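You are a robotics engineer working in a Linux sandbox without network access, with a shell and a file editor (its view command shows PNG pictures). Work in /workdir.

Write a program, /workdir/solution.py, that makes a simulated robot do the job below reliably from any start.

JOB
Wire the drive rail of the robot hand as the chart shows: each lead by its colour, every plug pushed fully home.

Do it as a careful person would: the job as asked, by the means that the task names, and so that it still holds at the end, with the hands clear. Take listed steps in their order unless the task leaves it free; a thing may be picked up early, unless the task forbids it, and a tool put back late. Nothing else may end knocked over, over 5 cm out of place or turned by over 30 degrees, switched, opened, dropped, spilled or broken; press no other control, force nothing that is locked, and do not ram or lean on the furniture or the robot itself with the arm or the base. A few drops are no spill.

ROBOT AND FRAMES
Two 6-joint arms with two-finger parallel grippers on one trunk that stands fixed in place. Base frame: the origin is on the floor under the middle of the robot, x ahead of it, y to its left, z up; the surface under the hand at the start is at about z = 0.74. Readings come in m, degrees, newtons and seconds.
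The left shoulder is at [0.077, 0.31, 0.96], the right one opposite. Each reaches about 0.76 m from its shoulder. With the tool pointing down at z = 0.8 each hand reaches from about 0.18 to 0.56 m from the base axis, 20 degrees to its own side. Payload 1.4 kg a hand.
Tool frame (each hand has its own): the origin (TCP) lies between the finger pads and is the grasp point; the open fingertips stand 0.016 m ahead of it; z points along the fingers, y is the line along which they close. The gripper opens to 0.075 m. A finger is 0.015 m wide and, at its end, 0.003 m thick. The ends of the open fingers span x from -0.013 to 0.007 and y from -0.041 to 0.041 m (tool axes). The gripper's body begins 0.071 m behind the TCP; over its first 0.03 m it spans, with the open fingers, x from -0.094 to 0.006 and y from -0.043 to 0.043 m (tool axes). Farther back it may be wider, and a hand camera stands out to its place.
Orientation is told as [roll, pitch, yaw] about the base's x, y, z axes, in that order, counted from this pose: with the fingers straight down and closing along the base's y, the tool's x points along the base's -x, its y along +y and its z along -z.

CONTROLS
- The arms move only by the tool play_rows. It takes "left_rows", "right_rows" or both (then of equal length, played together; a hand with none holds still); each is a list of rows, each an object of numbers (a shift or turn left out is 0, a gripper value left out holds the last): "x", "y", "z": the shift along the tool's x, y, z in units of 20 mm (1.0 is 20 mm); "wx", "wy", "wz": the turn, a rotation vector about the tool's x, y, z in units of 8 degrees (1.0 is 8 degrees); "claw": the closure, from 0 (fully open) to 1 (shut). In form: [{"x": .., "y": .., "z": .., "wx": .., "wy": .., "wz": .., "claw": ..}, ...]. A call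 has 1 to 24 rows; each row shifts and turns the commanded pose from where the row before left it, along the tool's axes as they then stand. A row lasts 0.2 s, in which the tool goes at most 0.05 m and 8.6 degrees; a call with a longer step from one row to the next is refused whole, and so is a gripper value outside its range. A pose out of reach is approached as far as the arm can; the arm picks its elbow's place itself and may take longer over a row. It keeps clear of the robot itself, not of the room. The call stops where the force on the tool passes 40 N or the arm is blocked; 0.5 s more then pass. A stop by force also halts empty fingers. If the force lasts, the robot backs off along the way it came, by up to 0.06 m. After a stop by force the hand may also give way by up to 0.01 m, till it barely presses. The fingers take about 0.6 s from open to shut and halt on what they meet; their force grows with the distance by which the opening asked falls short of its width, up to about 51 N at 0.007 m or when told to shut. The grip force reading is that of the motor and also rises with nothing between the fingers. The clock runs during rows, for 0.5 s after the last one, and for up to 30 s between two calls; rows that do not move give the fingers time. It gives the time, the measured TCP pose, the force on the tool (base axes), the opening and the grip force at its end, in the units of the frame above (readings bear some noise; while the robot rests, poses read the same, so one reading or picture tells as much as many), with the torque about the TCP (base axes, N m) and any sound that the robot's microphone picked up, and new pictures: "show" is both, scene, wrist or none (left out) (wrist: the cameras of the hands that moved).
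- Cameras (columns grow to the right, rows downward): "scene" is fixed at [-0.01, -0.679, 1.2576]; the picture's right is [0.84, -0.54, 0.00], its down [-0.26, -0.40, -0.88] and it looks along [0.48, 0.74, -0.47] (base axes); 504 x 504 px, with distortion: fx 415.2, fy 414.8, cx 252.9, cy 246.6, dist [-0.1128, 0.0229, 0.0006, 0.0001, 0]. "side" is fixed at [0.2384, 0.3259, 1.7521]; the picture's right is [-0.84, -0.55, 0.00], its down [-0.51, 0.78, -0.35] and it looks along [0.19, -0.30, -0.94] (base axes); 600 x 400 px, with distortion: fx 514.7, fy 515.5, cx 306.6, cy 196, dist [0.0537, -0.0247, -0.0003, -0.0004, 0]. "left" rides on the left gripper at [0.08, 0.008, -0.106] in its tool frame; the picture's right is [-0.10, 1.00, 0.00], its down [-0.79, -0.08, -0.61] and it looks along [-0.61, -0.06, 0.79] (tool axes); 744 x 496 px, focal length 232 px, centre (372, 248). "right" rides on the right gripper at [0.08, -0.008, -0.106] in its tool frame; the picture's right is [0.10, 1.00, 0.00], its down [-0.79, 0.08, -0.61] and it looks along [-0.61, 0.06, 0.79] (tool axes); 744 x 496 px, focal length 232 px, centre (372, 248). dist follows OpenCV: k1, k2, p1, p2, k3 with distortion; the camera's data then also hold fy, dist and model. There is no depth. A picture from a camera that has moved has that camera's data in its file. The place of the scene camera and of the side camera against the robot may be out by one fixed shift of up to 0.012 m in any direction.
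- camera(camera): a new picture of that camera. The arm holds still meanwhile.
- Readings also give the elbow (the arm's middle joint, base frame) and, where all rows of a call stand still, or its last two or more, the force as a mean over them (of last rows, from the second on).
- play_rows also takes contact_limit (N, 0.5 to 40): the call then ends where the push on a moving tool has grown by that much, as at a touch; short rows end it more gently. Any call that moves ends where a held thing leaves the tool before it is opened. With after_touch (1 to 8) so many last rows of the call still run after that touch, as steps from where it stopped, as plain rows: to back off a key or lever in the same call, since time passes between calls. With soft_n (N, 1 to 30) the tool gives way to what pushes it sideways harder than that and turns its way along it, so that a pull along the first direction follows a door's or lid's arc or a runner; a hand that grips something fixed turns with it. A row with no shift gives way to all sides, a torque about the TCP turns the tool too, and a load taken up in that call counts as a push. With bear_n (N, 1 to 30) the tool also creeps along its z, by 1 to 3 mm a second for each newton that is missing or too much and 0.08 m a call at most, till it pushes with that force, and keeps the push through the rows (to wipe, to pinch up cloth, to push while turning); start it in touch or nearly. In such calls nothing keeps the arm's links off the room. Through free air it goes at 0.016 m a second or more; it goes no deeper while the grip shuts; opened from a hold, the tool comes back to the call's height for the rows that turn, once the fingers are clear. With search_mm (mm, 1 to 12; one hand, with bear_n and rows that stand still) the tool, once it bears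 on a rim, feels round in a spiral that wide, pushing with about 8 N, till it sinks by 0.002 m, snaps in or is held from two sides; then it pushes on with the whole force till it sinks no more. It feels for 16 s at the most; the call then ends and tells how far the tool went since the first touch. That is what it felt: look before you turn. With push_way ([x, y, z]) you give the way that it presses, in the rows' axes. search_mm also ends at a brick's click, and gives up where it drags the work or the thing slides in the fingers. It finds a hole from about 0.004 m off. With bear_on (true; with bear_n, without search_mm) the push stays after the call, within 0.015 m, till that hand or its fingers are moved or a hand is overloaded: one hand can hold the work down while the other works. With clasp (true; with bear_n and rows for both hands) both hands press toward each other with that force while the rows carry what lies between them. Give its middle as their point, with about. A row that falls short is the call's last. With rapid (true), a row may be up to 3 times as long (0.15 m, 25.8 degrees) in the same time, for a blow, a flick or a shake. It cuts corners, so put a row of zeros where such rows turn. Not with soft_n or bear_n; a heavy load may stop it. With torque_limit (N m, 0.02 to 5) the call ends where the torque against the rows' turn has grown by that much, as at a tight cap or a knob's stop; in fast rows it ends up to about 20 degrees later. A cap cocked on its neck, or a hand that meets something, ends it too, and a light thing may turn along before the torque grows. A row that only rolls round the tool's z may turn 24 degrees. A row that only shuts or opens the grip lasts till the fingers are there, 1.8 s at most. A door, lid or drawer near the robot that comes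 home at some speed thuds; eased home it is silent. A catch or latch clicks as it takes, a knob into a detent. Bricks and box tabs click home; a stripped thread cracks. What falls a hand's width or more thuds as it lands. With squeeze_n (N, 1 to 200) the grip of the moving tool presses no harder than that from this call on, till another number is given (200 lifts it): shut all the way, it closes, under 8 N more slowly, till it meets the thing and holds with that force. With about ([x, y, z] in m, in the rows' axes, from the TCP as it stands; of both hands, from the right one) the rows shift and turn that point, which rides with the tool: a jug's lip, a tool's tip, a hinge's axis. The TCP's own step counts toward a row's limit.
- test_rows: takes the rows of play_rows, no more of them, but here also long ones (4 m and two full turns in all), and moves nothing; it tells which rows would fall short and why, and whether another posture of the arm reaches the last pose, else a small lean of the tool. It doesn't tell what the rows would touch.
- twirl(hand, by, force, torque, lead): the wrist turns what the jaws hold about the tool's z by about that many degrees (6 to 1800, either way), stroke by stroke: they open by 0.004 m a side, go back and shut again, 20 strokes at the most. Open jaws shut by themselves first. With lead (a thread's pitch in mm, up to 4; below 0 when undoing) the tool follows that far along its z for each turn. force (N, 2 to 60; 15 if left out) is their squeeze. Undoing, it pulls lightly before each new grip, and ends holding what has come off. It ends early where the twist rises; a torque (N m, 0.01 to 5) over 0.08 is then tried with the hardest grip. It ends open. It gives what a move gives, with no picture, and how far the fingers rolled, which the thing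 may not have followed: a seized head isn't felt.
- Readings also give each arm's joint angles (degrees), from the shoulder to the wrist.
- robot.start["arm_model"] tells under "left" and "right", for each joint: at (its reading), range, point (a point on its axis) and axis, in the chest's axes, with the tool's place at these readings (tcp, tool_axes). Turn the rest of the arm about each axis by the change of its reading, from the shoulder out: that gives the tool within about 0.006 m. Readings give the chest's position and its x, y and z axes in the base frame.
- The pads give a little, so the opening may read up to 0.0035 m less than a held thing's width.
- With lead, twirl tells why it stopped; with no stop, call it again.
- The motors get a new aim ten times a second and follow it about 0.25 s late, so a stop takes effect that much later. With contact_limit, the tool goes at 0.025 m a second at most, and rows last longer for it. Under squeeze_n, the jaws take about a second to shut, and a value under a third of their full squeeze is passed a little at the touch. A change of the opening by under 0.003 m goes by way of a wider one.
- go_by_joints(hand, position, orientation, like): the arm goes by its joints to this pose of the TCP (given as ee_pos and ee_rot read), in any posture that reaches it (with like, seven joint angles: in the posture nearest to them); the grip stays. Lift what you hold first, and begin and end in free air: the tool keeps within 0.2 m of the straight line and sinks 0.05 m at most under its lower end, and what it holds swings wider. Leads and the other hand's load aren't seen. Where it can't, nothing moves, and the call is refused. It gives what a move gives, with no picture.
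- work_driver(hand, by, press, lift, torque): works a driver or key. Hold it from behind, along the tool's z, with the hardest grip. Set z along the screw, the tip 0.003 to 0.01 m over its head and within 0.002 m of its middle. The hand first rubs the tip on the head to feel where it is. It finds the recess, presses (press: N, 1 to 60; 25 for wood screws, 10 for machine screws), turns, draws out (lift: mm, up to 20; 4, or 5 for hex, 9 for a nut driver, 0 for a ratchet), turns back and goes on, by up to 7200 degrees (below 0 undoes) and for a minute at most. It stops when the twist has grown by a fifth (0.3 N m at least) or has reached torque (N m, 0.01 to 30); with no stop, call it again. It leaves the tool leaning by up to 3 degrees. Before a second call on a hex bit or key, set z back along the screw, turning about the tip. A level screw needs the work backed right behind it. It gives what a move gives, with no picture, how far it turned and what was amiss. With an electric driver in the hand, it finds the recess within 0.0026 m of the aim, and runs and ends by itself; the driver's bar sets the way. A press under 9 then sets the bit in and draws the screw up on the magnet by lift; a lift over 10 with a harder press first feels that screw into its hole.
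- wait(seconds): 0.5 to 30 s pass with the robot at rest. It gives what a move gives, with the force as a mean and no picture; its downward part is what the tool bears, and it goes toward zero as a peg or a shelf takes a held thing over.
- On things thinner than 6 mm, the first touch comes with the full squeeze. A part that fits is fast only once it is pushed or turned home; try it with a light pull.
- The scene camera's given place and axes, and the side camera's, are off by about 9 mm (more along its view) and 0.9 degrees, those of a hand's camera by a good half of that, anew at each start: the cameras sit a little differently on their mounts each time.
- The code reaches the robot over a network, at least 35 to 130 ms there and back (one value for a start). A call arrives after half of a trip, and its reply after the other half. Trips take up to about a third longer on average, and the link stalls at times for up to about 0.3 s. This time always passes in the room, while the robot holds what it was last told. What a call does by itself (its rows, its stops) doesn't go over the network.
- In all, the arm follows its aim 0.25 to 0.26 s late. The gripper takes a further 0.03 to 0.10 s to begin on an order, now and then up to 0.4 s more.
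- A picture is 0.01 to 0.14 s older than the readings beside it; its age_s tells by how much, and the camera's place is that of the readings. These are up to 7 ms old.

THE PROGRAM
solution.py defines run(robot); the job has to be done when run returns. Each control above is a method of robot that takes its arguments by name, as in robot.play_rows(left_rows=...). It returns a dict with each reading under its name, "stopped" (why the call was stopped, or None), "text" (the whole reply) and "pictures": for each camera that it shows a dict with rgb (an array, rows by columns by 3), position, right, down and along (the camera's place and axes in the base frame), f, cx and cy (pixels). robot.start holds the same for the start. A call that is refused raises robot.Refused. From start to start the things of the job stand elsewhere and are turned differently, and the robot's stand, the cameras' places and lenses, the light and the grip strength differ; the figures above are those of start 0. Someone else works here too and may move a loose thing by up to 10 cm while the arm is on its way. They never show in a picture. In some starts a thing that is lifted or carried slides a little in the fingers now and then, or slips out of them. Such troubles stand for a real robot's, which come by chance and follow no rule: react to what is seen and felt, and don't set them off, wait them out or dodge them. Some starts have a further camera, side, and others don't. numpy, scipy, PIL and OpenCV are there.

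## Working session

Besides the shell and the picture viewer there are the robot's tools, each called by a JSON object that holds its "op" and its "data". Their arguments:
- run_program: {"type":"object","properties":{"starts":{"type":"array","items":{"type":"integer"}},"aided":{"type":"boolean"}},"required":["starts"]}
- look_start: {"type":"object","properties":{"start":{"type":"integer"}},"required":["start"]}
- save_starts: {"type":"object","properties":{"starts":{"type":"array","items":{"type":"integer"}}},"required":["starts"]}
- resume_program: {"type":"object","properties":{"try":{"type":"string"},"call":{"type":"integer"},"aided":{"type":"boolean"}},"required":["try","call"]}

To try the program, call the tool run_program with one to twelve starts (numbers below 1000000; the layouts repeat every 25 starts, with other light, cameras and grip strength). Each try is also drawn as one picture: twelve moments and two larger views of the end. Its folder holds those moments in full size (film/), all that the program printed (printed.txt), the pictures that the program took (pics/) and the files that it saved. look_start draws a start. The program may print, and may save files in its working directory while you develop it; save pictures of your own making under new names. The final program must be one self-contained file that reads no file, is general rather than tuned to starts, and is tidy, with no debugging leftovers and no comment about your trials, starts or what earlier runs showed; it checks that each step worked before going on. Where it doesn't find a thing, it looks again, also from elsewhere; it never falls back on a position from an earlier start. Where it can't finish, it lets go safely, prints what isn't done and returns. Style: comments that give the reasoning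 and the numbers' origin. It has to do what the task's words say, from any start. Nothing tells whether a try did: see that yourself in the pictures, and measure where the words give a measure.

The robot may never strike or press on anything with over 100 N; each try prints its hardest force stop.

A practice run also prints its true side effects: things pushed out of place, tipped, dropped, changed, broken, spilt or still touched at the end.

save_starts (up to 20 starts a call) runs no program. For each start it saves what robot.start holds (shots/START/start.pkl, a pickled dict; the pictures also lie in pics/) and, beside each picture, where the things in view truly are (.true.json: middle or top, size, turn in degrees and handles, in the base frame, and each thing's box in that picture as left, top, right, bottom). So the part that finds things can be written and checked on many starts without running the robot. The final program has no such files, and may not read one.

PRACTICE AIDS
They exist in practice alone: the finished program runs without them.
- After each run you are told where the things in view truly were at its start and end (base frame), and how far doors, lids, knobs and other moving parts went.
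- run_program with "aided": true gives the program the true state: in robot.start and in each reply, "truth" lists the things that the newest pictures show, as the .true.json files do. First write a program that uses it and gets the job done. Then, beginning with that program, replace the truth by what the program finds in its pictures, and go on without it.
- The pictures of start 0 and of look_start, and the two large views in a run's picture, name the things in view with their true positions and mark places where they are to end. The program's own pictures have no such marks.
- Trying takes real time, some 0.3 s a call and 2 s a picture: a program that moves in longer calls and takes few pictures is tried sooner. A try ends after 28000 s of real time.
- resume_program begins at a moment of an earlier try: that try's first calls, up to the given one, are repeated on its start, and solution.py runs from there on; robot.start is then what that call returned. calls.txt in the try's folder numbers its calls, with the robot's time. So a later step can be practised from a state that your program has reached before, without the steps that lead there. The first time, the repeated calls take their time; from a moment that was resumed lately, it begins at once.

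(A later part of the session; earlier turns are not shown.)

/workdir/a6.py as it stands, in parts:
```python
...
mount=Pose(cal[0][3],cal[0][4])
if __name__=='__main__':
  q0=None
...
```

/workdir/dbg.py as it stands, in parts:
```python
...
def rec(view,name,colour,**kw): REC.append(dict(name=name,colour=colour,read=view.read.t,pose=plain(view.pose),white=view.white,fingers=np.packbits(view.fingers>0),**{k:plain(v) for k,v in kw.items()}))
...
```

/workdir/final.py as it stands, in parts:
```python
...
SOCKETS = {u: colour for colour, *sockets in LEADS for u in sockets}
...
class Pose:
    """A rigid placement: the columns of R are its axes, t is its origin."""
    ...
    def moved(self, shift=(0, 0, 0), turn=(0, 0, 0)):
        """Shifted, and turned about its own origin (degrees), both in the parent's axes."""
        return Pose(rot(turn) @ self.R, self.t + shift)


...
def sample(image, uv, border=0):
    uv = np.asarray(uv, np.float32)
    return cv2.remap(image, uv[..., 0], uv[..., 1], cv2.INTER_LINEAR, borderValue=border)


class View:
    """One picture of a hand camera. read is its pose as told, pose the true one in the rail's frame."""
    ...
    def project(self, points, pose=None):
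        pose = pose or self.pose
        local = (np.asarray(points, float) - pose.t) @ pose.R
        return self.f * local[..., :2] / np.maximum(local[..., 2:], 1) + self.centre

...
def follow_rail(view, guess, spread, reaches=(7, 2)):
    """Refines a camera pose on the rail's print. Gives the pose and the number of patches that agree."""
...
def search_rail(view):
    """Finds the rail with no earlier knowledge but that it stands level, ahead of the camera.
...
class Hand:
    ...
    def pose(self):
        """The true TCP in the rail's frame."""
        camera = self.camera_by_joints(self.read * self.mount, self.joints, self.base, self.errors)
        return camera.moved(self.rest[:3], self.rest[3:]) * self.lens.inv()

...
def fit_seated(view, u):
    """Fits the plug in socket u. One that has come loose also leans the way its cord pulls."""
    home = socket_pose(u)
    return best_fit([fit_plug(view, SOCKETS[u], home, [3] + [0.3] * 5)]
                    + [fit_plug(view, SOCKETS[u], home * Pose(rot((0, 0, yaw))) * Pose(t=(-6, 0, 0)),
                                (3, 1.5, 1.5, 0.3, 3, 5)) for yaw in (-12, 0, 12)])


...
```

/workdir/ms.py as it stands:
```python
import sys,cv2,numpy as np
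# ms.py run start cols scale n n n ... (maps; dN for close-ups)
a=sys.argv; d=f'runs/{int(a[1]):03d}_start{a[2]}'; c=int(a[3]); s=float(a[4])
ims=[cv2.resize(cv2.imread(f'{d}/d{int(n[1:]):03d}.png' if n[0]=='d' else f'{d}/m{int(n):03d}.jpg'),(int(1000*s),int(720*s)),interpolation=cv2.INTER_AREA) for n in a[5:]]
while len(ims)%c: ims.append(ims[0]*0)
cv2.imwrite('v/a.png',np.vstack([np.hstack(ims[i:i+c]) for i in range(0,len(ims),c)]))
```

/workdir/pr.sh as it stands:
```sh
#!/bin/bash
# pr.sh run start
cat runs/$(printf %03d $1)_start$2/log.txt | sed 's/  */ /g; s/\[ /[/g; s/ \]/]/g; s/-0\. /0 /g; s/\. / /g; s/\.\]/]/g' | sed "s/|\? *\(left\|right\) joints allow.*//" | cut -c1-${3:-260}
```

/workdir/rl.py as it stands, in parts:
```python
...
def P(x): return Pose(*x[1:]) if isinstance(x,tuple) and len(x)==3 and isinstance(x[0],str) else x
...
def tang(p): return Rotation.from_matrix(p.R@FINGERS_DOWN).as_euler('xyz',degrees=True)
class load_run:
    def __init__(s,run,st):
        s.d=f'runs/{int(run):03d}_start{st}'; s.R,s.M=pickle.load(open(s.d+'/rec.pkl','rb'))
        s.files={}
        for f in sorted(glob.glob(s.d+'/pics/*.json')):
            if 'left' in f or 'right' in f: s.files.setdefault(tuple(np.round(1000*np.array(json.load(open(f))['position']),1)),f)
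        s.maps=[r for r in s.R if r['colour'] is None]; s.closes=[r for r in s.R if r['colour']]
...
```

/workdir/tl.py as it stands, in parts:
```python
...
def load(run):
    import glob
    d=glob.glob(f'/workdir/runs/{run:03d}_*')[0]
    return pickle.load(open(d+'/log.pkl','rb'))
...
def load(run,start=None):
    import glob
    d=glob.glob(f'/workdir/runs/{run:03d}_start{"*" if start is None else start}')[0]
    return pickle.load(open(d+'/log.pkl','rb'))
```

```bash
cd /workdir; for s in 57 59 60 98 63 66 69 162; do echo "--- $s"; ./tr.sh 25 $s | grep -vE '^\w+ [0-9]+ [0-9]+: m[0-9]+:[0-9]+ c0.00 \S+ \S+ IN \| m[0-9]+:[0-9]+ c0.00 \S+ \S+ IN \| $' | grep -v '^$' | head -c 1500; done; grep -h -B3 -A2 STOP runs/025_start59/log.txt runs/025_start98/log.txt | cut -c1-200 | head -40; ls runs/025_start57/film
```

```text
--- 57
blue 151 292: m44:151 c0.16 [-80,-240] y-8 IN | (along) m46:292 c0.00 [-112,-271] y-58 IN | 
 (14 seats)
--- 59
green 521 575: m11:575 c0.00 [-168,-559] y11 turn m15:575 c0.00 [-113,-572] y29 IN | m17:521 c0.00 [-172,-522] y41 STOP m19:521 c0.00 [-172,-522] y40 IN | (along) 
yellow 78 254: m44:254 c0.13 [-65,-156] y-11 IN | (along) m46:78 c0.00 [-67,-115] y40 IN | 
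 (14 seats)
--- 60
green 330 387: m10:387 c0.00 [-127,-295] y5 IN | m12:330 c0.07 [-122,-253] y74 d11shut(s0.55 c0.01 a-9 h4 w14.8); IN | (along) 
green 427 481: m17:427 c0.00 [-82,-417] y35 IN | m19:481 c0.00 [-24,-455] y9 d17pinch(-35,-5); m21:481 c0.00 [-27,-488] y-12 IN | 
red 0 216: m40:216 c0.05 [-134,-155] y-20 d34shut(s0.65 c0.0 a-12 h2 w12.5); IN | (along) m42:0 c0.00 [-145,-14] y74 IN | 
 (14 seats)
--- 98
green 330 387: m22:330 c0.10 [-131,-260] y24 STOP STOP (along) m26:330 c0.00 [-167,-277] y30 turn m30:330 c0.00 [-132,-298] y19 IN | m32:387 c0.00 [-59,-412] y-36 IN | 
green 521 575: m44:521 c0.00 [-165,-552] y20 turn m48:521 c0.00 [-122,-543] y17 STOP m52:521 c0.00 [-122,-543] y17 STOP STOP (along) m56:521 c0.00 [-157,-554] y17 turn m60:521 c0.00 [-122,-544] y12 IN | m62:575 c0.00 [-85,-615] y-51 IN | 
 (14 seats)
--- 63
green 615 669: m25:615 c0.00 [-187,-644] y6 turn m29:615 c0.00 [-120,-624] y-2 IN | m31:669 c0.00 [-128,-715] y-74 IN | 
yellow 78 254: m42:254 c0.03 [-104,-162] y-28 IN | (along) m44:78 c0.00 [-57,-105] y30 IN | 
red 0 216: m48:216 c0.00 [-130,-42] y85 IN | m50:0 c0.00 [-156,-84] y102 turn m52:0 c0.00 [-108,-79] y78 IN | 
 (14 seats)
--- 66
blue 151 292: m32:292 c0.00 [-65,-256] y32 IN | m34:151 c0.00 [-92,-202] y47 jam miss jam miss IN | 
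red 0 216: m44:0 c0.00 [-57,4] y1 IN | m46:216 c0.00 [-43,-52] y-6 d42pinch(-35,4); m48:216 c0.00 [-66,-64] y-24 IN | 
 (14 seats)
--- 69
blue 151 292: m4:292 c0.00 [-56,-302] y34 IN | m6:151 c0.00 [-51,-235] y19 d5shut(s0.64 c0.0 a3 h-0 w12.4); IN | 
yellow 78 254: m10:254 c0.00 [-86,-113] y-14 IN | m12:78 c0.00 [-69,-62] y36 miss IN | 
green 330 387: m16:330 c0.00 [-48,-348] y-50 NOSNAP m20:330 c0.00 [-45,-349] y-45 d19shut(s0.86 c0.0 a3 h1 w15.0); IN | (along) m22:387 c0.00 [-92,-392] y-58 IN | 
red 0 216: m48:216 c0.05 [-117,-143] y-0 d44shut(s0.09 c0.15 a1 h3 w0.9); (along) m52:216 c0.00 [-101,-148] y6 IN | m54:0 c0.00 [-166,-24] y80 IN | 
 (14 seats)
--- 162
yellow 78 254: m10:254 c0.00 [-68,-100] y40 IN | m12:78 c0.00 [-107,-112] y78 turn m14:78 c0.07 [-77,-146] y68 d12pinch(-35,-5); m16:78 c0.06 [-105,-155] y84 d13pinch(20,-46); m18:78 c0.00 [-82,-190] y85 turn d15shut(s0.39 c0.0 a-1 h-0 w12.2); m20:78 c0.00 [-37,-219] y56 d16pinch(-65,5)EMPTY; m22:78 c0.00 [-34,-220] y46 d17pinch(-49,12); m24:78 c0.00 [-46,-224] y43 d18pinch(-48,15); m26:78 c0.00 [-47,-233] y40 d19pinch(-32,38); OFF[-19.3 10.1 -8.8] m28:78 c0.00 [-35,-273] y4 d20pinch(-61,52); m30:78 c0.04 [-70,-265] y-7 IN | 
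 (14 seats)
 m17 green 521 crowd 0.001 - [-171.8 -521.7    6.3] [-2.2 -0.1 40.6] yyggggbb n 35
  try plug_in
  425 r d12 hover: [-160.4 -511.1    5.2] [-0.6  0.6 40.7] share 0.90 moved [ 1.6  2.2 -1.1] w 24.5 n 21 
    STOP right [-180.4 -527.8   19.5] stopped in row 4 (right hand): the force on the tool passed its limit at 40 N (the readings are from after the
  way plug_in
    renew right [-0.1  0.1 -0.1] [-0.1  0.1 -0. ] 
--
  try along_cord
  533 r d19 hover: [-117.8 -254.2    5.5] [-1.4 -0.  24.6] share 0.85 moved [ 1.1  1.  -1.2] w 24.7 n 18 
  552 r d20 shut: [-153.8 -271.8    7. ] [-0.1  0.1 24.2] share 0.53 heel 2.45 covered 0.00 ahead -0.40 high 0.98 w 15.0 n 16 
    STOP right [-187.9 -286.8   38.7] right hand out of reach, approached as far as the arm can: row 3 (row 3: the arm would meet the robot's body; 
    carry [  8.4   4.1 -39.4] w 15.0 right hand out of reach, approached as far as the arm can: row 3 (row 3: the arm would meet the robot's body; 
    STOP right [-187.2 -285.    59.3] right hand out of reach, approached as far as the arm can: row 4 (row 4: the arm would meet the robot's body; 
  way along_cord
 m23 survey  gggggggg n 42
--
 m48 green 521 crowd 0.000 - [-121.7 -542.7    6.8] [ 2.4 -0.7 17.3] gggg n 30
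  try plug_in
  992 r d37 hover: [-108.2 -538.2    5.9] [ 0.7 -0.1 17.4] share 1.00 moved [ 1.1  0.6 -1.1] w 24.6 n 38 
    STOP right [-132.  -545.7   18.9] stopped in row 4 (right hand): the force on the tool passed its limit at 40 N (the readings are from after the
  way plug_in
    renew right [-0.1  0.1 -0.2] [-0.   0.  -0.1] 
--
  try along_cord
  1037 r d38 hover: [-108.2 -538.3    6. ] [ 0.7 -0.2 17.2] share 0.99 moved [ 1.2  0.6 -1. ] w 24.5 n 41 
  1054 r d39 shut: [-144.6 -550.8    8.2] [ 0.  -0.  14.3] share 0.66 heel 2.22 covered 0.00 ahead -0.16 high -0.48 w 15.1 n 32 
    STOP right [-180.  -560.3   25.3] right hand out of reach, approached as far as the arm can: row 2 (row 2: the arm would meet the robot's body; 
    carry [  9.7   2.1 -51.2] w 15.0 right hand out of reach, approached as far as the arm can: row 2 (row 2: the arm would meet the robot's body; 
    STOP right [-180.7 -561.    58.1] right hand out of reach, approached as far as the arm can: row 4 (row 4: the arm would meet the robot's body; 
  way along_cord
 m53 survey  gggg n 38
00_0s.png
01_97s.png
02_162s.png
03_206s.png
04_261s.png
05_311s.png
06_385s.png
07_458s.png
08_569s.png
09_704s.png
10_824s.png
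11_1002s.png
```

View /workdir/runs/025_start162/film.png

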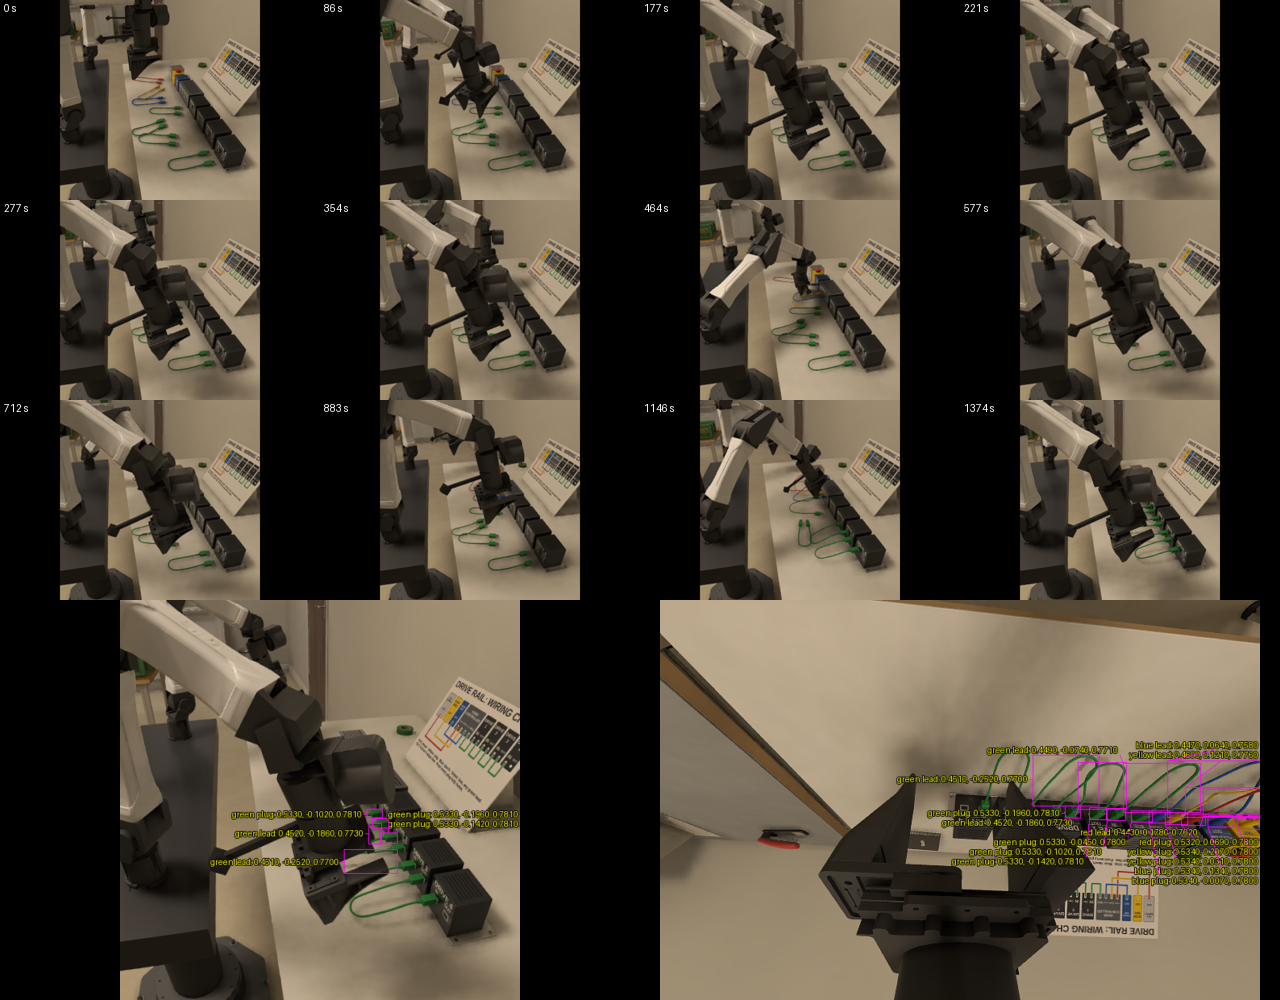

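```bash
cd /workdir; cat > m64.py <<'E'
from rl import *
for f in sorted(glob.glob('runs/02*_start*/rec.pkl')):
    R,M=pickle.load(open(f,'rb'))
    for i,m in enumerate(M):
        if m[7] and 'force on the tool passed' in m[7]:
            print(f[5:-8],m[0],f't{m[6]:.0f}','read',P(m[2]).t,tang(P(m[2])),'q',m[3],'F',m[4],'| before',P(M[i-1][2]).t,M[i-1][4])
            if '025' in f: print('   ',[l for l in m[7].split('\n') if 'passed' in l][0][:600])
E
python m64.py | head -c 6000
```

```text
020_start34 left t898 read [342.7 247.  758.5] [  4.  -36.9  65.9] q [ 23.5  28.3 128.4  27.9 126.9  92.3] F [-3.2  2.5  2.2] | before [343.6 246.6 759.5] [-3.9 -2.9 18.4]
020_start37 right t1221 read [ 514.4 -290.1  790.8] [  1.2 -19.3  -1.1] q [ 0.9 42.1 91.2 27.5 89.5  1.8] F [0.3 0.3 0.8] | before [ 514.6 -290.1  790.6] [2.1 0.4 2.4]
020_start37 right t1469 read [ 449.6 -189.2  755.6] [  1.1 -19.6  -9.8] q [ 16.4  37.9 108.5  15.4  97.5  24.8] F [-2.6 -1.   0. ] | before [ 446.6 -189.8  754.7] [-2.3 -0.7  6.3]
021_start74 right t1127 read [ 430.5 -166.1  754.8] [  1.  -35.3  50.4] q [ 14.3  32.  125.5  -6.8  69.2 -30.9] F [-0.7 -0.7  3.4] | before [ 427.6 -165.6  752.7] [-6.2 -4.7 24. ]
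021_start74 right t1241 read [ 421.9 -174.3  753.6] [  0.5 -34.4  25.5] q [ 17.8  29.4 132.1 -15.6  85.2  -6.4] F [-3.9 -1.6  5.5] | before [ 419.8 -175.5  751.9] [-10.8  -3.6  26.2]
022_start29 left t1010 read [443.1 274.6 760.4] [ -0.7 -38.3 -31.5] q [ -2.2  28.9 131.7 -13.5  69.3 -27.7] F [-0.4  0.3  3.4] | before [441.4 274.4 758.1] [-9.4  3.4 27.9]
024_start99 left t416 read [328.2 208.3 755.7] [ -0.7 -18.3 -10.5] q [ 18.8  20.1 140.2   1.6  91.9   7.9] F [-1.1  0.3  2.5] | before [327.4 208.7 754.7] [-6.6 -0.5 18.9]
025_start59 right t430 read [ 315.  -243.7  755.2] [ -0.2 -33.4  39.2] q [  5.9  13.6 157.9 -20.5  72.5 -28.7] F [-0.1 -0.2  2.2] | before [ 315.5 -243.8  767.8] [0.5 1.3 3.3]
    stopped in row 4 (right hand): the force on the tool passed its limit at 40 N (the readings are from after the stop); the commanded pose is now the measured one
025_start98 right t997 read [ 363.4 -310.3  758.8] [  1.8 -35.7  15.6] q [ -7.3  18.2 150.9 -21.9  75.2 -19.1] F [-1.  -1.1  1.8] | before [ 361.3 -310.9  773.2] [-0.2  0.6  2.1]
    stopped in row 4 (right hand): the force on the tool passed its limit at 40 N (the readings are from after the stop); the commanded pose is now the measured one
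```

```bash
cd /workdir; python ms.py 25 162 3 0.5 2 6 10 12 14 18 20 28 30; cp v/a.png v/b.png; for r in "23 112" "21 87" "20 37"; do ./tr.sh $r | grep -E "^(yellow|blue)" | head -c 900; echo; done
```

```text
blue 151 292: m4:292 c0.00 [-110,-273] y-5 IN | m6:151 c0.00 [-76,-206] y25 IN | 
yellow 78 254: m10:254 c0.00 [-61,-100] y60 NOSNAP m14:254 c0.00 [-63,-104] y63 d11shut(s0.23 c0.0 a1 h2 w12.5); m18:254 c0.00 [-63,-104] y64 IN | (along) m20:78 c0.00 [-100,-124] y68 IN | 

blue 151 292: m4:292 c0.00 [-110,-272] y-5 IN | m6:151 c0.00 [-76,-206] y25 IN | 
yellow 78 254: m10:254 c0.00 [-60,-97] y61 d8shut(s0.38 c0.0 a2 h-4 w12.5); IN | m12:78 c0.00 [-109,-90] y84 turn m14:78 c0.00 [-63,-112] y53 IN | 

blue 151 292: m4:292 c0.00 [-110,-273] y-5 IN | m6:151 c0.00 [-76,-206] y26 IN | 
yellow 78 254: m10:254 c0.00 [-81,-113] y44 IN | m12:78 c0.00 [-114,-122] y84 turn STOP m14:78 c0.00 [-76,-134] y66 NOSNAP m16:78 c0.00 [-73,-137] y52 IN | 
```

View /workdir/v/b.png

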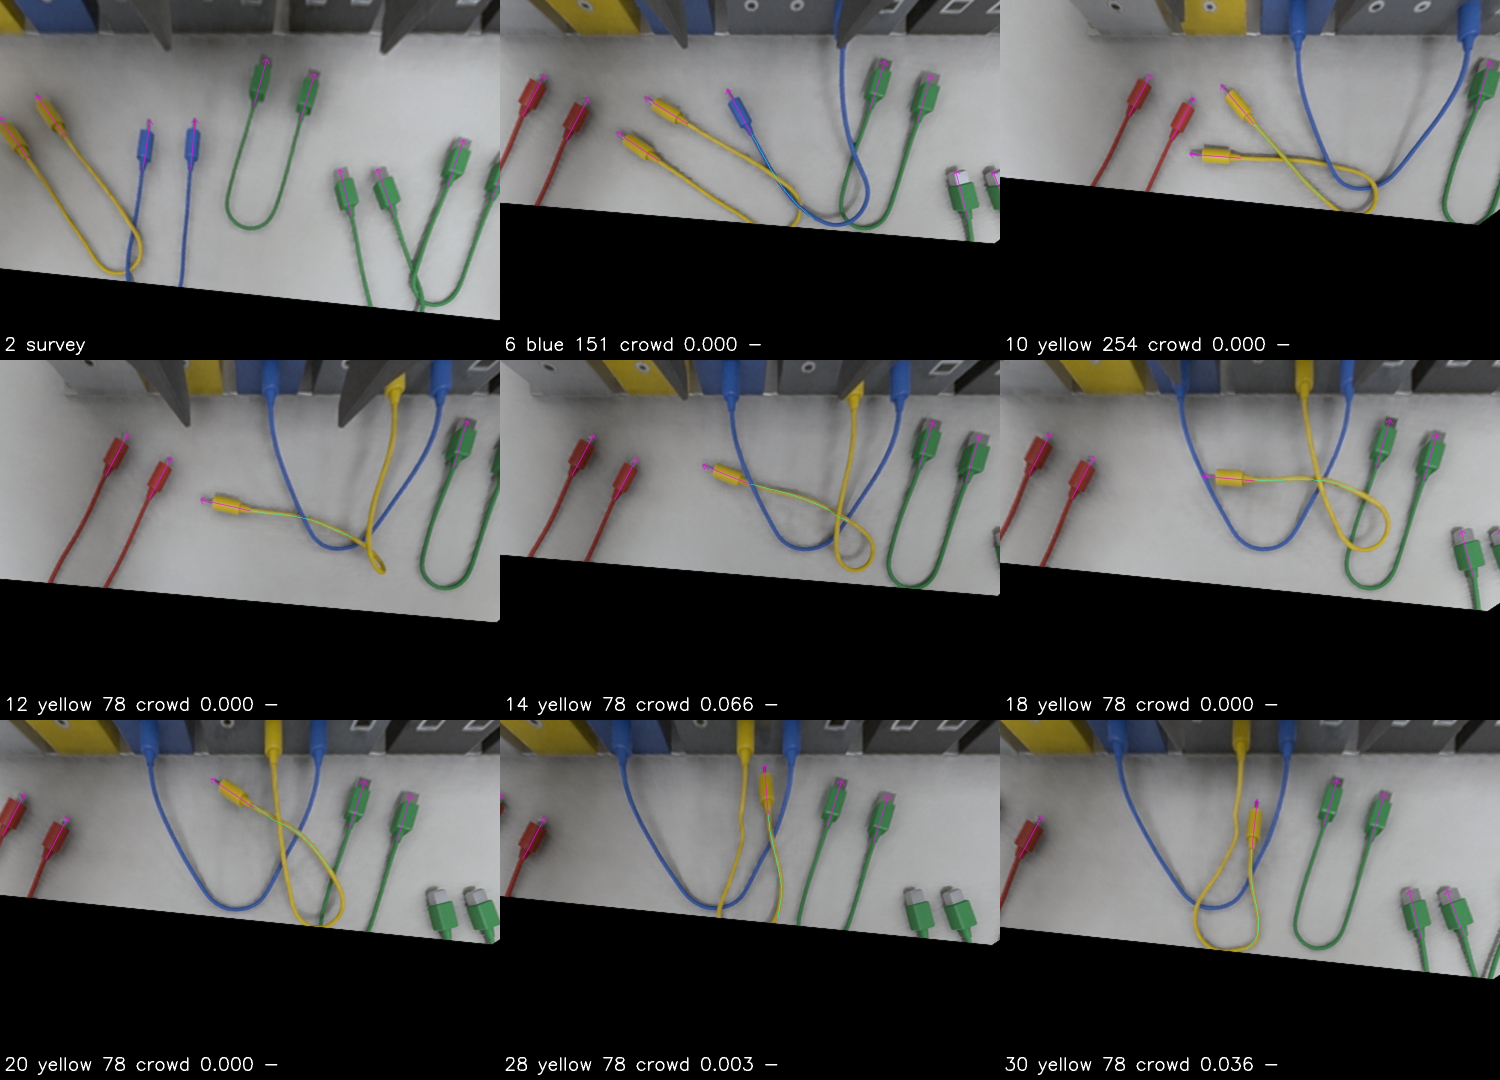

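```bash
cd /workdir; cat > m65.py <<'E'
from rl import *
import re
best={}
for d in sorted(glob.glob('runs/02*_start*')): best[int(d.split('start')[1])%25]=d
print(len(best),sorted(set(range(25))-set(best)))
ims=[]
for k in range(25):
    im=cv2.imread(sorted(glob.glob(best[k]+'/film/00_*'))[0]); ims.append(im)
print(ims[0].shape)
ims=[cv2.resize(np.clip((i[40:260,284:504]/np.percentile(i[40:260,284:504],98,axis=(0,1)))*255,0,255).astype(np.uint8),(300,300),interpolation=cv2.INTER_CUBIC) for i in ims]
cv2.imwrite('v/a.png',np.vstack([np.hstack(ims[i:i+5]) for i in range(0,25,5)]))
E
python m65.py
```

```text
25 []
(400, 640, 3)
```

View /workdir/v/a.png

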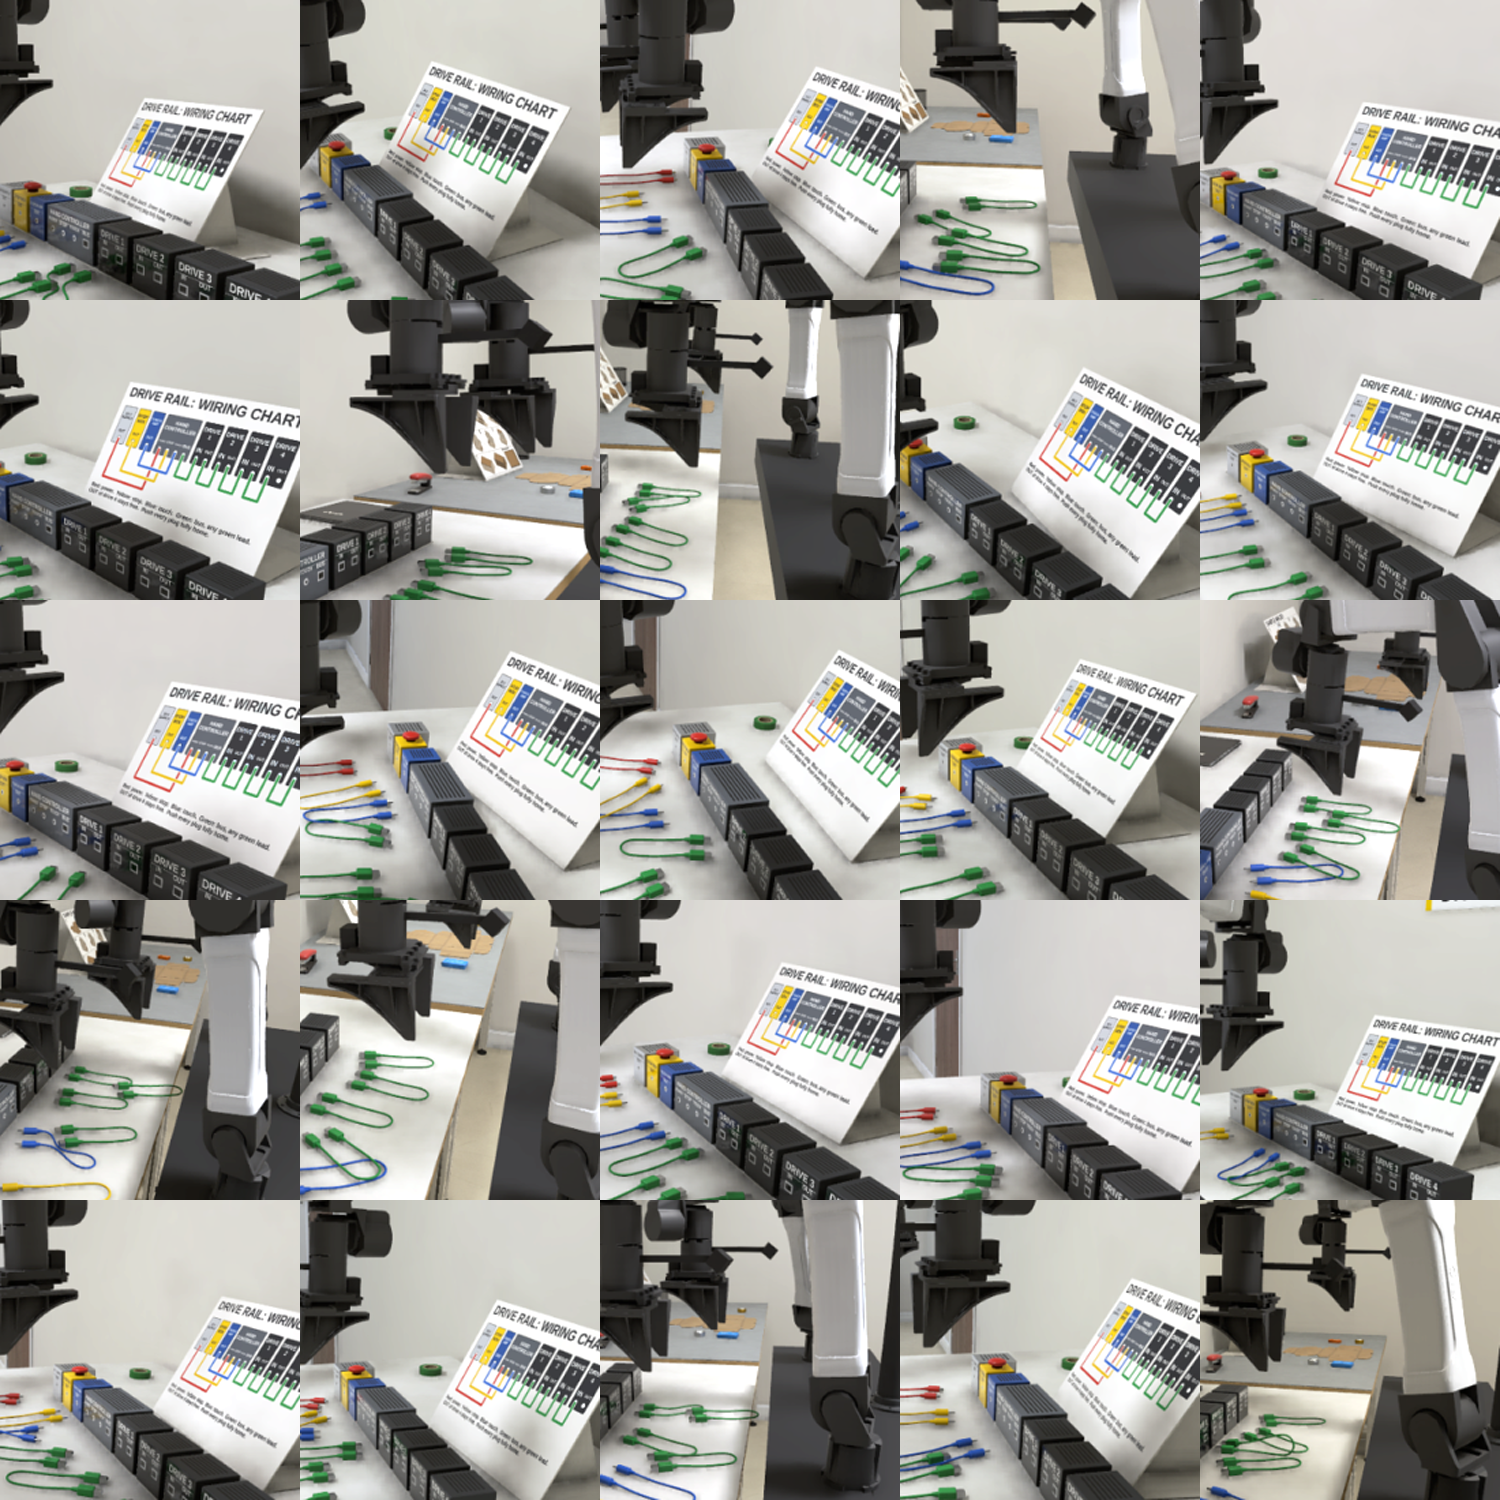

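```bash
cd /workdir; cat > m66.py <<'E'
from rl import *
best={}
for d in sorted(glob.glob('runs/02*_start*')): best[int(d.split('start')[1])%25]=d
ims=[]
for k in (3,6,7,14,15,16,22,24):
    f=[x for x in sorted(glob.glob(best[k]+'/pics/*right*.png'))]
    if k==3: print([x.split('/')[-1] for x in f[:5]])
    im=cv2.imread(f[2])[::-1,::-1][:240,100:644]
    ims.append(cv2.resize(np.clip(im/np.percentile(im,99,axis=(0,1))*255,0,255).astype(np.uint8),None,fx=1.4,fy=1.4,interpolation=cv2.INTER_CUBIC))
cv2.imwrite('v/a.png',np.vstack([np.hstack(ims[i:i+2]) for i in range(0,8,2)]))
E
python m66.py
```

```text
['000_right.png', '003_right.png', '004_right.png', '006_right.png', '008_right.png']
```

View /workdir/v/a.png

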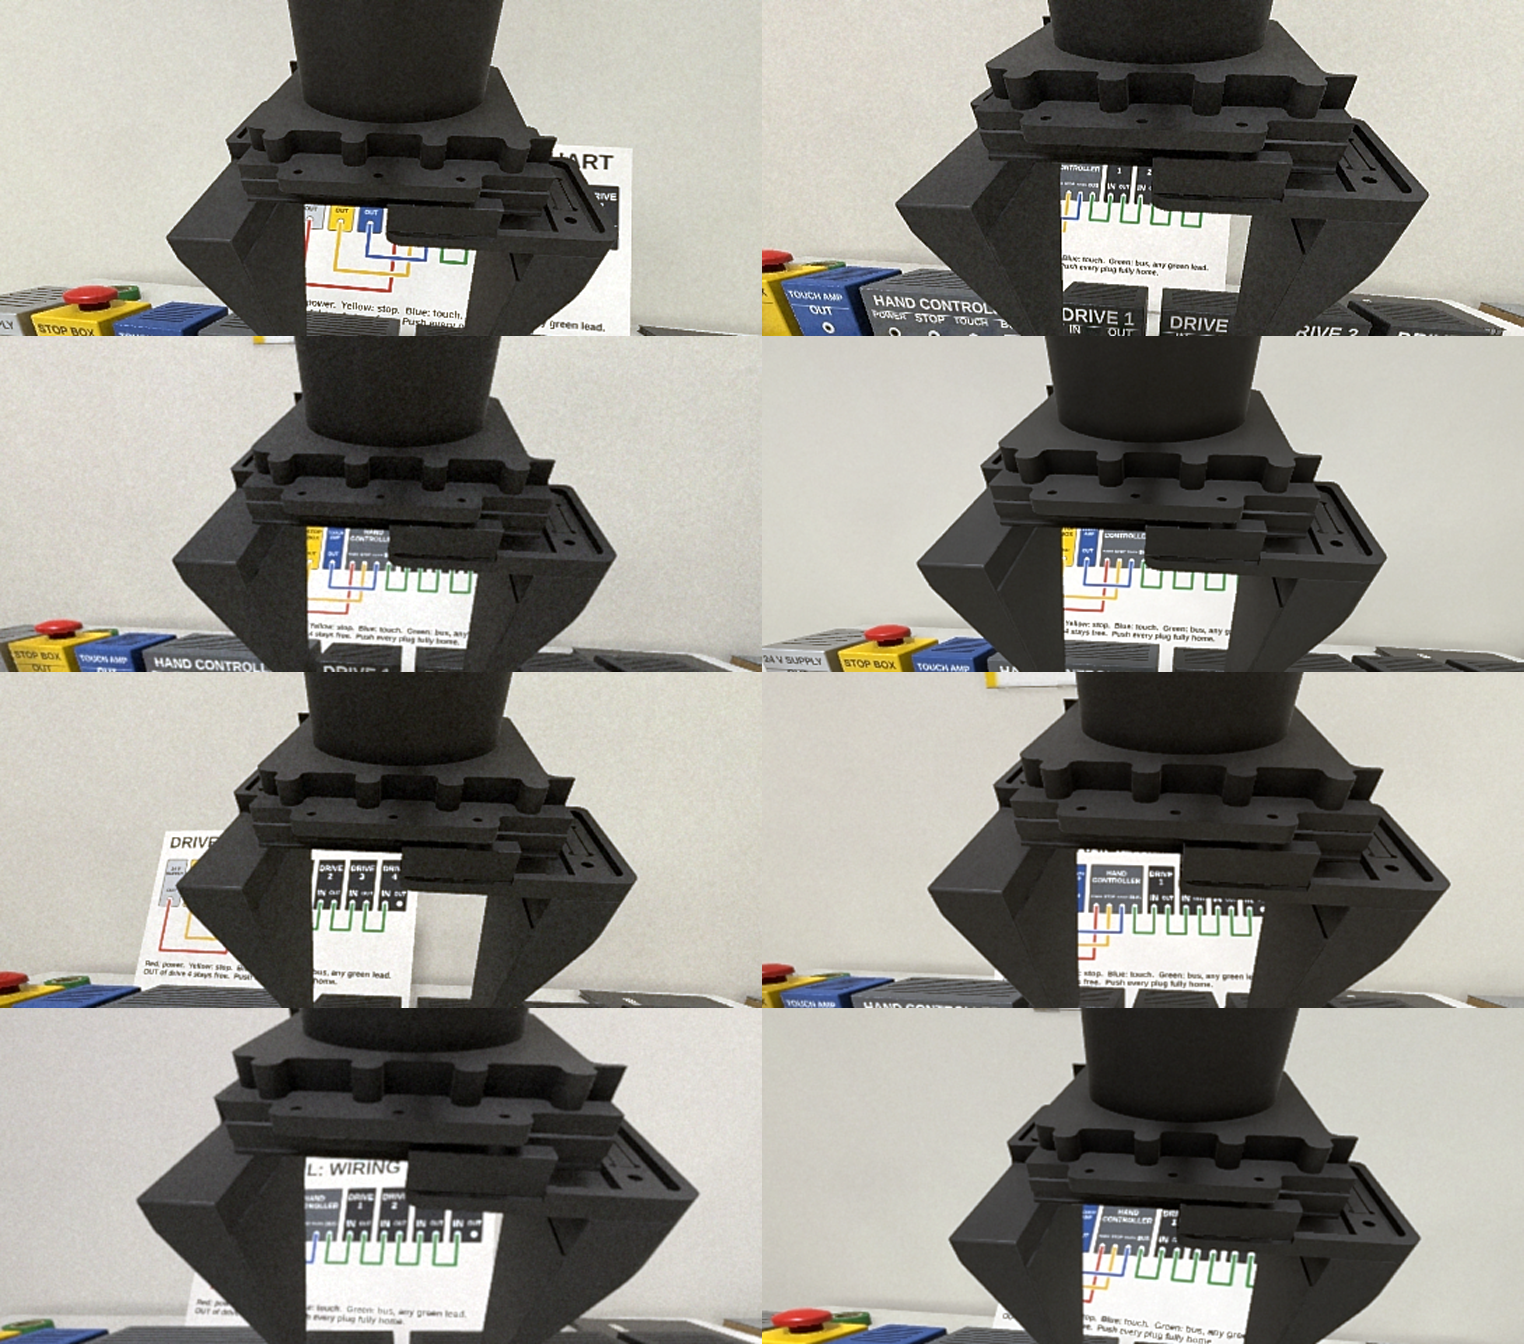

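```bash
cd /workdir; cat > endcheck.py <<'E'
# endcheck.py run start...: plug gaps from a run's last wrist pictures, and a sheet of them -> v/a.png
import sys,glob,json
from multiprocessing import Pool
from PIL import Image
from final import *
def load(f):
    p=json.load(open(f)); p['rgb']=np.array(Image.open(f[:-5]+'.png').convert('RGB'))
    w=np.median(p['rgb'][:150].reshape(-1,3),0); return View(p,w/w.mean())
def one(d):
    cv2.setNumThreads(1)
    fs=[f for f in sorted(glob.glob(d+'/pics/*.json'),key=lambda f:int(f.split('/')[-1].split('_')[0])) if 'left' in f or 'right' in f]
    offs=[]
    for f in fs[2:8]:
        v=load(f); pose,n=search_rail(v)
        if n>=25: offs.append(pose.t-v.read.t)
    off=np.median(offs,0); views=[]
    for f in fs[::-1][:9]:
        v=load(f); g=v.read.moved(off)
        if abs(g.t[2]-220)>25: continue
        v.pose,v.agree=max((follow_rail(v,g.moved((0,0,0),(a,b,0)),(10,4),(9,6,6,2)) for a in (-3,0,3) for b in (-5,-2.5,0,2.5,5)),key=lambda x:x[1])
        if v.agree>=10: views.append(v)
    out=[]
    for u in sorted(SOCKETS):
        p,s=max((fit_seated(v,u) for v in views if abs(v.pose.t[1]+u)<160),key=lambda x:x[1],default=(Pose(t=(-99,0,0)),0))
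        out.append(f'{-p.t[0]:.1f}'+('' if s>.45 else f'?{s:.2f}'))
    tiles=[]
    for u in (130,380,590):
        v=min(views,key=lambda v:abs(v.pose.t[1]+u)); x,y=np.mgrid[15:-185:-1,-u+160:-u-160:-1]
        im=sample(v.rgb,v.project(np.stack([x,y,0*x+35],-1)))
        tiles.append(np.clip((im/np.percentile(im,95))**.75*235,0,255).astype(np.uint8)[...,::-1])
    im=np.ascontiguousarray(np.hstack(tiles)); cv2.putText(im,d.split('start')[1],(5,190),0,.8,(0,0,0),2)
    return d[5:]+' '+' '.join(out),im
if __name__=='__main__':
    with Pool(2) as p: R=p.map(one,[f'runs/{int(sys.argv[1]):03d}_start{s}' for s in sys.argv[2:]])
    print('\n'.join(r[0] for r in R)); cv2.imwrite('v/a.png',np.vstack([r[1] for r in R]))
E
time python endcheck.py 25 57 59 60 98 63 66 69 162; for s in 57 59 60 98 63 66 69 162; do grep seats runs/025_start$s/log.txt | tail -1 | sed -E 's/[0-9]+: //g; s/\/[0-9.]+//g'; done
```

```text
Still running in the background as job /tmp/bash_jobs.1000/ab0ecb1c76d2 (pid 8811).
```

View /workdir/v/a.png

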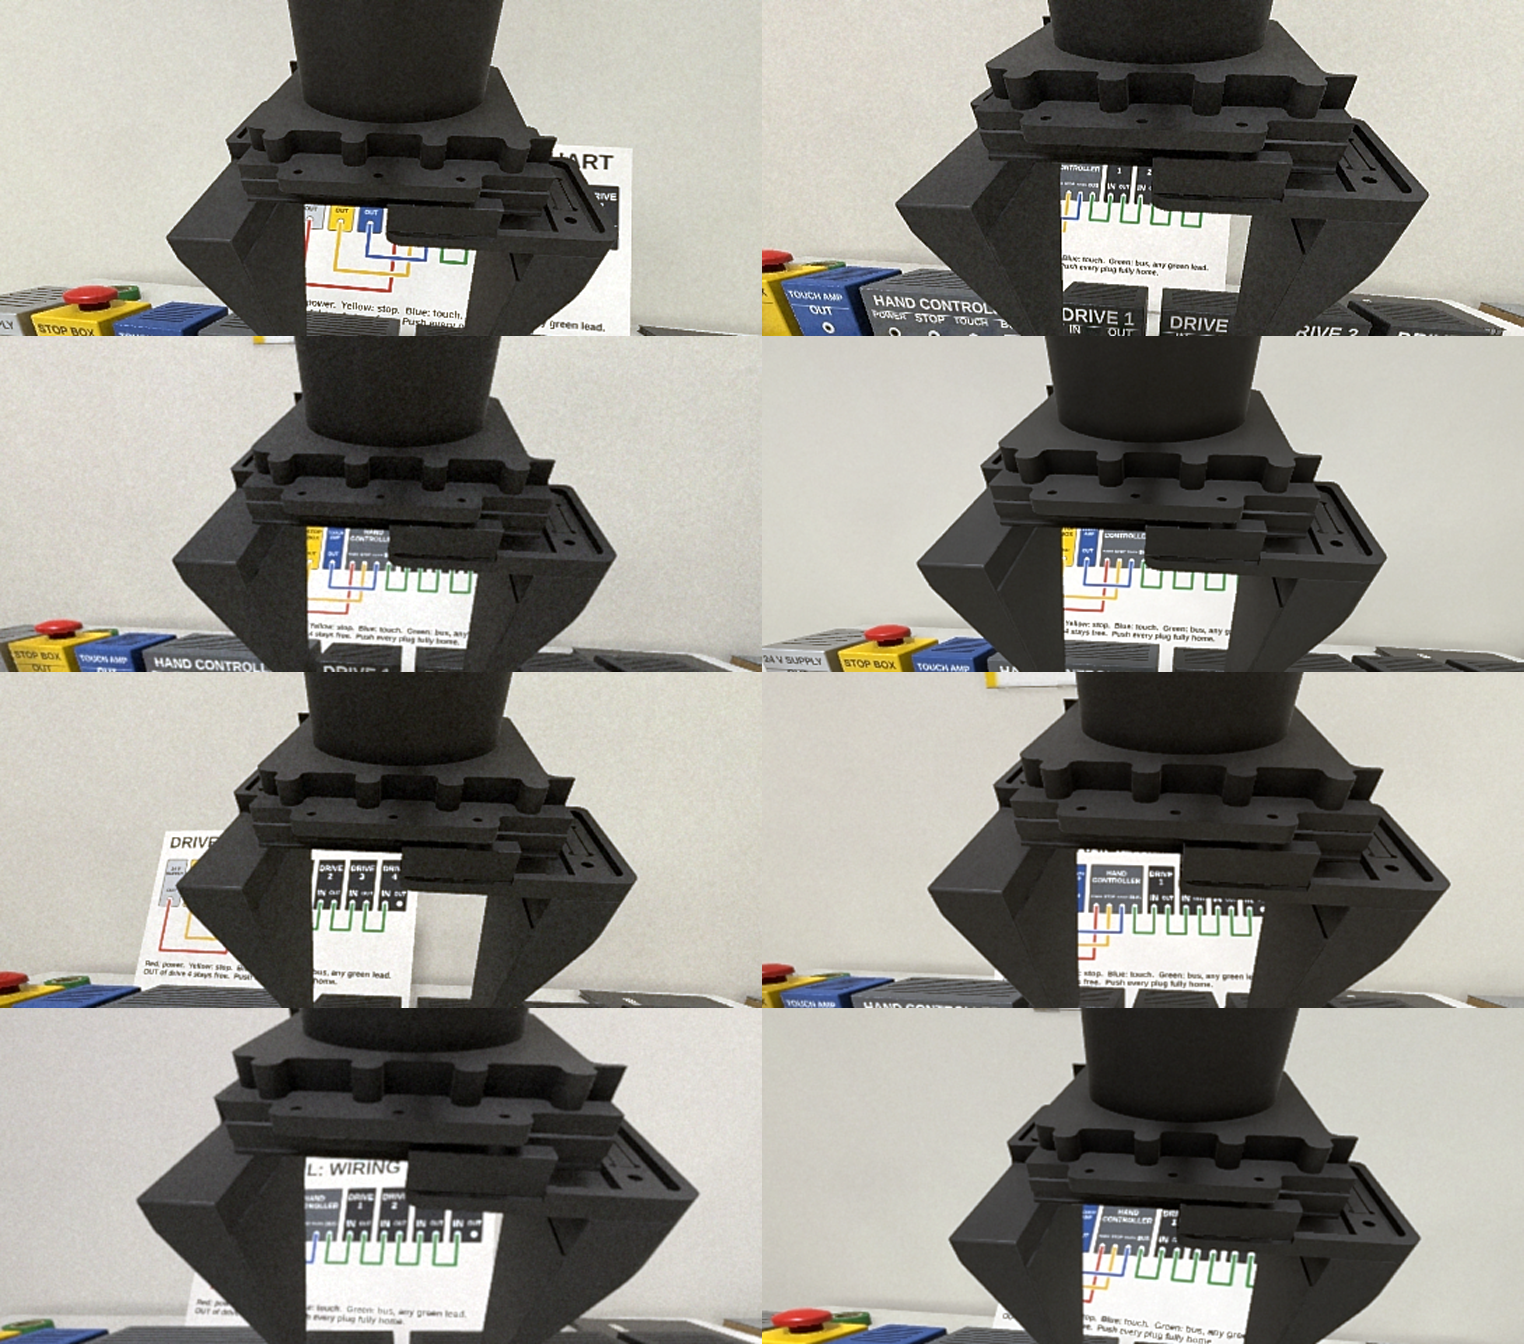

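```bash
cd /workdir; ps -eo pid,pcpu,time,stat,cmd | grep endcheck | head -5; kill -- -$(cat /tmp/bash_jobs.1000/ab0ecb1c76d2/pid); sed -i 's/    with Pool(2) as p: R=p.map(one,\(.*\))$/    R=list(map(one,\1))/; /cv2.setNumThreads/d' endcheck.py; time timeout 200 python endcheck.py 25 57
```

```text
 8849  0.0 00:00:00 S    grep endcheck
025_start57 -0.1 -0.7 -0.3 -0.6 -0.5 -0.6 -0.1 -0.3 -0.3 -0.4 -0.5 -0.9 -0.8 -0.5
real	0m31.198s
user	0m31.202s
sys	0m0.430s
```

```bash
cd /workdir; timeout 500 python endcheck.py 25 57 59 60 98 63 66 69 162; for s in 57 59 60 98 63 66 69 162; do grep seats runs/025_start$s/log.txt | tail -1 | sed -E 's/[0-9]+: //g; s/\/[0-9.]+//g'; done
```

```text
025_start57 -0.1 -0.7 -0.3 -0.6 -0.5 -0.6 -0.1 -0.3 -0.3 -0.4 -0.5 -0.9 -0.8 -0.5
025_start59 -0.1 -0.6 -0.3 -0.3 -0.3 -0.7 -0.0 0.2 -0.1 -0.2 -0.1 -0.3 0.1 0.0
025_start60 -0.1 -0.7 -0.6 -0.8 -0.4 -0.9 -0.1 -0.1 1.2 -0.2 -0.2 -0.4 -0.3 -0.3
025_start98 0.1 -0.6 -0.6 -0.5 -0.3 -0.2 -0.2 -0.0 0.2 -0.2 -0.1 -0.2 -0.3 -0.3
025_start63 -0.1 -0.8 -0.5 -0.5 -0.2 -0.5 -0.5 -0.7 -0.4 -0.2 -0.3 -0.6 -0.4 -0.3
025_start66 -0.0 -0.6 -0.3 -0.2 -0.1 -0.3 -0.1 -0.3 -0.2 -0.2 -0.4 -0.6 -0.3 -0.5
025_start69 0.0 -0.6 -0.4 -0.7 -0.6 -0.2 -0.5 -0.5 -0.3 -0.2 -0.3 -0.4 -0.3 -0.2
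025_start162 -0.0 -0.3 -0.2 -0.6 0.2 -0.4 -0.0 -0.6 -0.4 -0.1 -0.2 0.1 0.1 0.0
  seats -0.2 -0.8 -0.5 -0.7 -0.4 -0.7 -0.2 -0.4 -0.4 -0.5 -0.6 -0.8 -0.9 -0.6
  seats -0.3 -0.7 -0.5 -0.3 -0.3 -0.7 -0.1 0.2 -0.2 -0.3 -0.2 -0.1 -0.0 -0.1
  seats -0.2 -0.8 -0.8 -0.9 -0.7 -0.8 -0.2 -0.1 -0.4 -0.2 -0.3 -0.2 -0.2 -0.4
  seats -0.1 -0.8 -0.8 -0.4 -0.4 -0.3 -0.2 -0.2 0.2 -0.3 -0.1 -0.1 -0.4 -0.4
  seats -0.3 -0.9 -0.7 -0.6 -0.3 -0.6 -0.1 -0.8 -0.5 -0.3 -0.4 -0.6 -0.5 -0.4
  seats -0.2 -0.8 -0.5 -0.3 -0.2 -0.3 -0.2 -0.4 -0.3 -0.3 -0.4 -0.6 -0.5 -0.5
  seats -0.2 -0.8 -0.7 -0.9 -0.7 -0.3 -0.6 -0.5 -0.5 -0.3 -0.4 -0.4 -0.4 -0.2
  seats -0.2 -0.5 -0.4 -0.7 0.1 -0.4 -0.1 -0.6 -0.6 -0.1 0.1 -0.1 -0.2 -0.2
```

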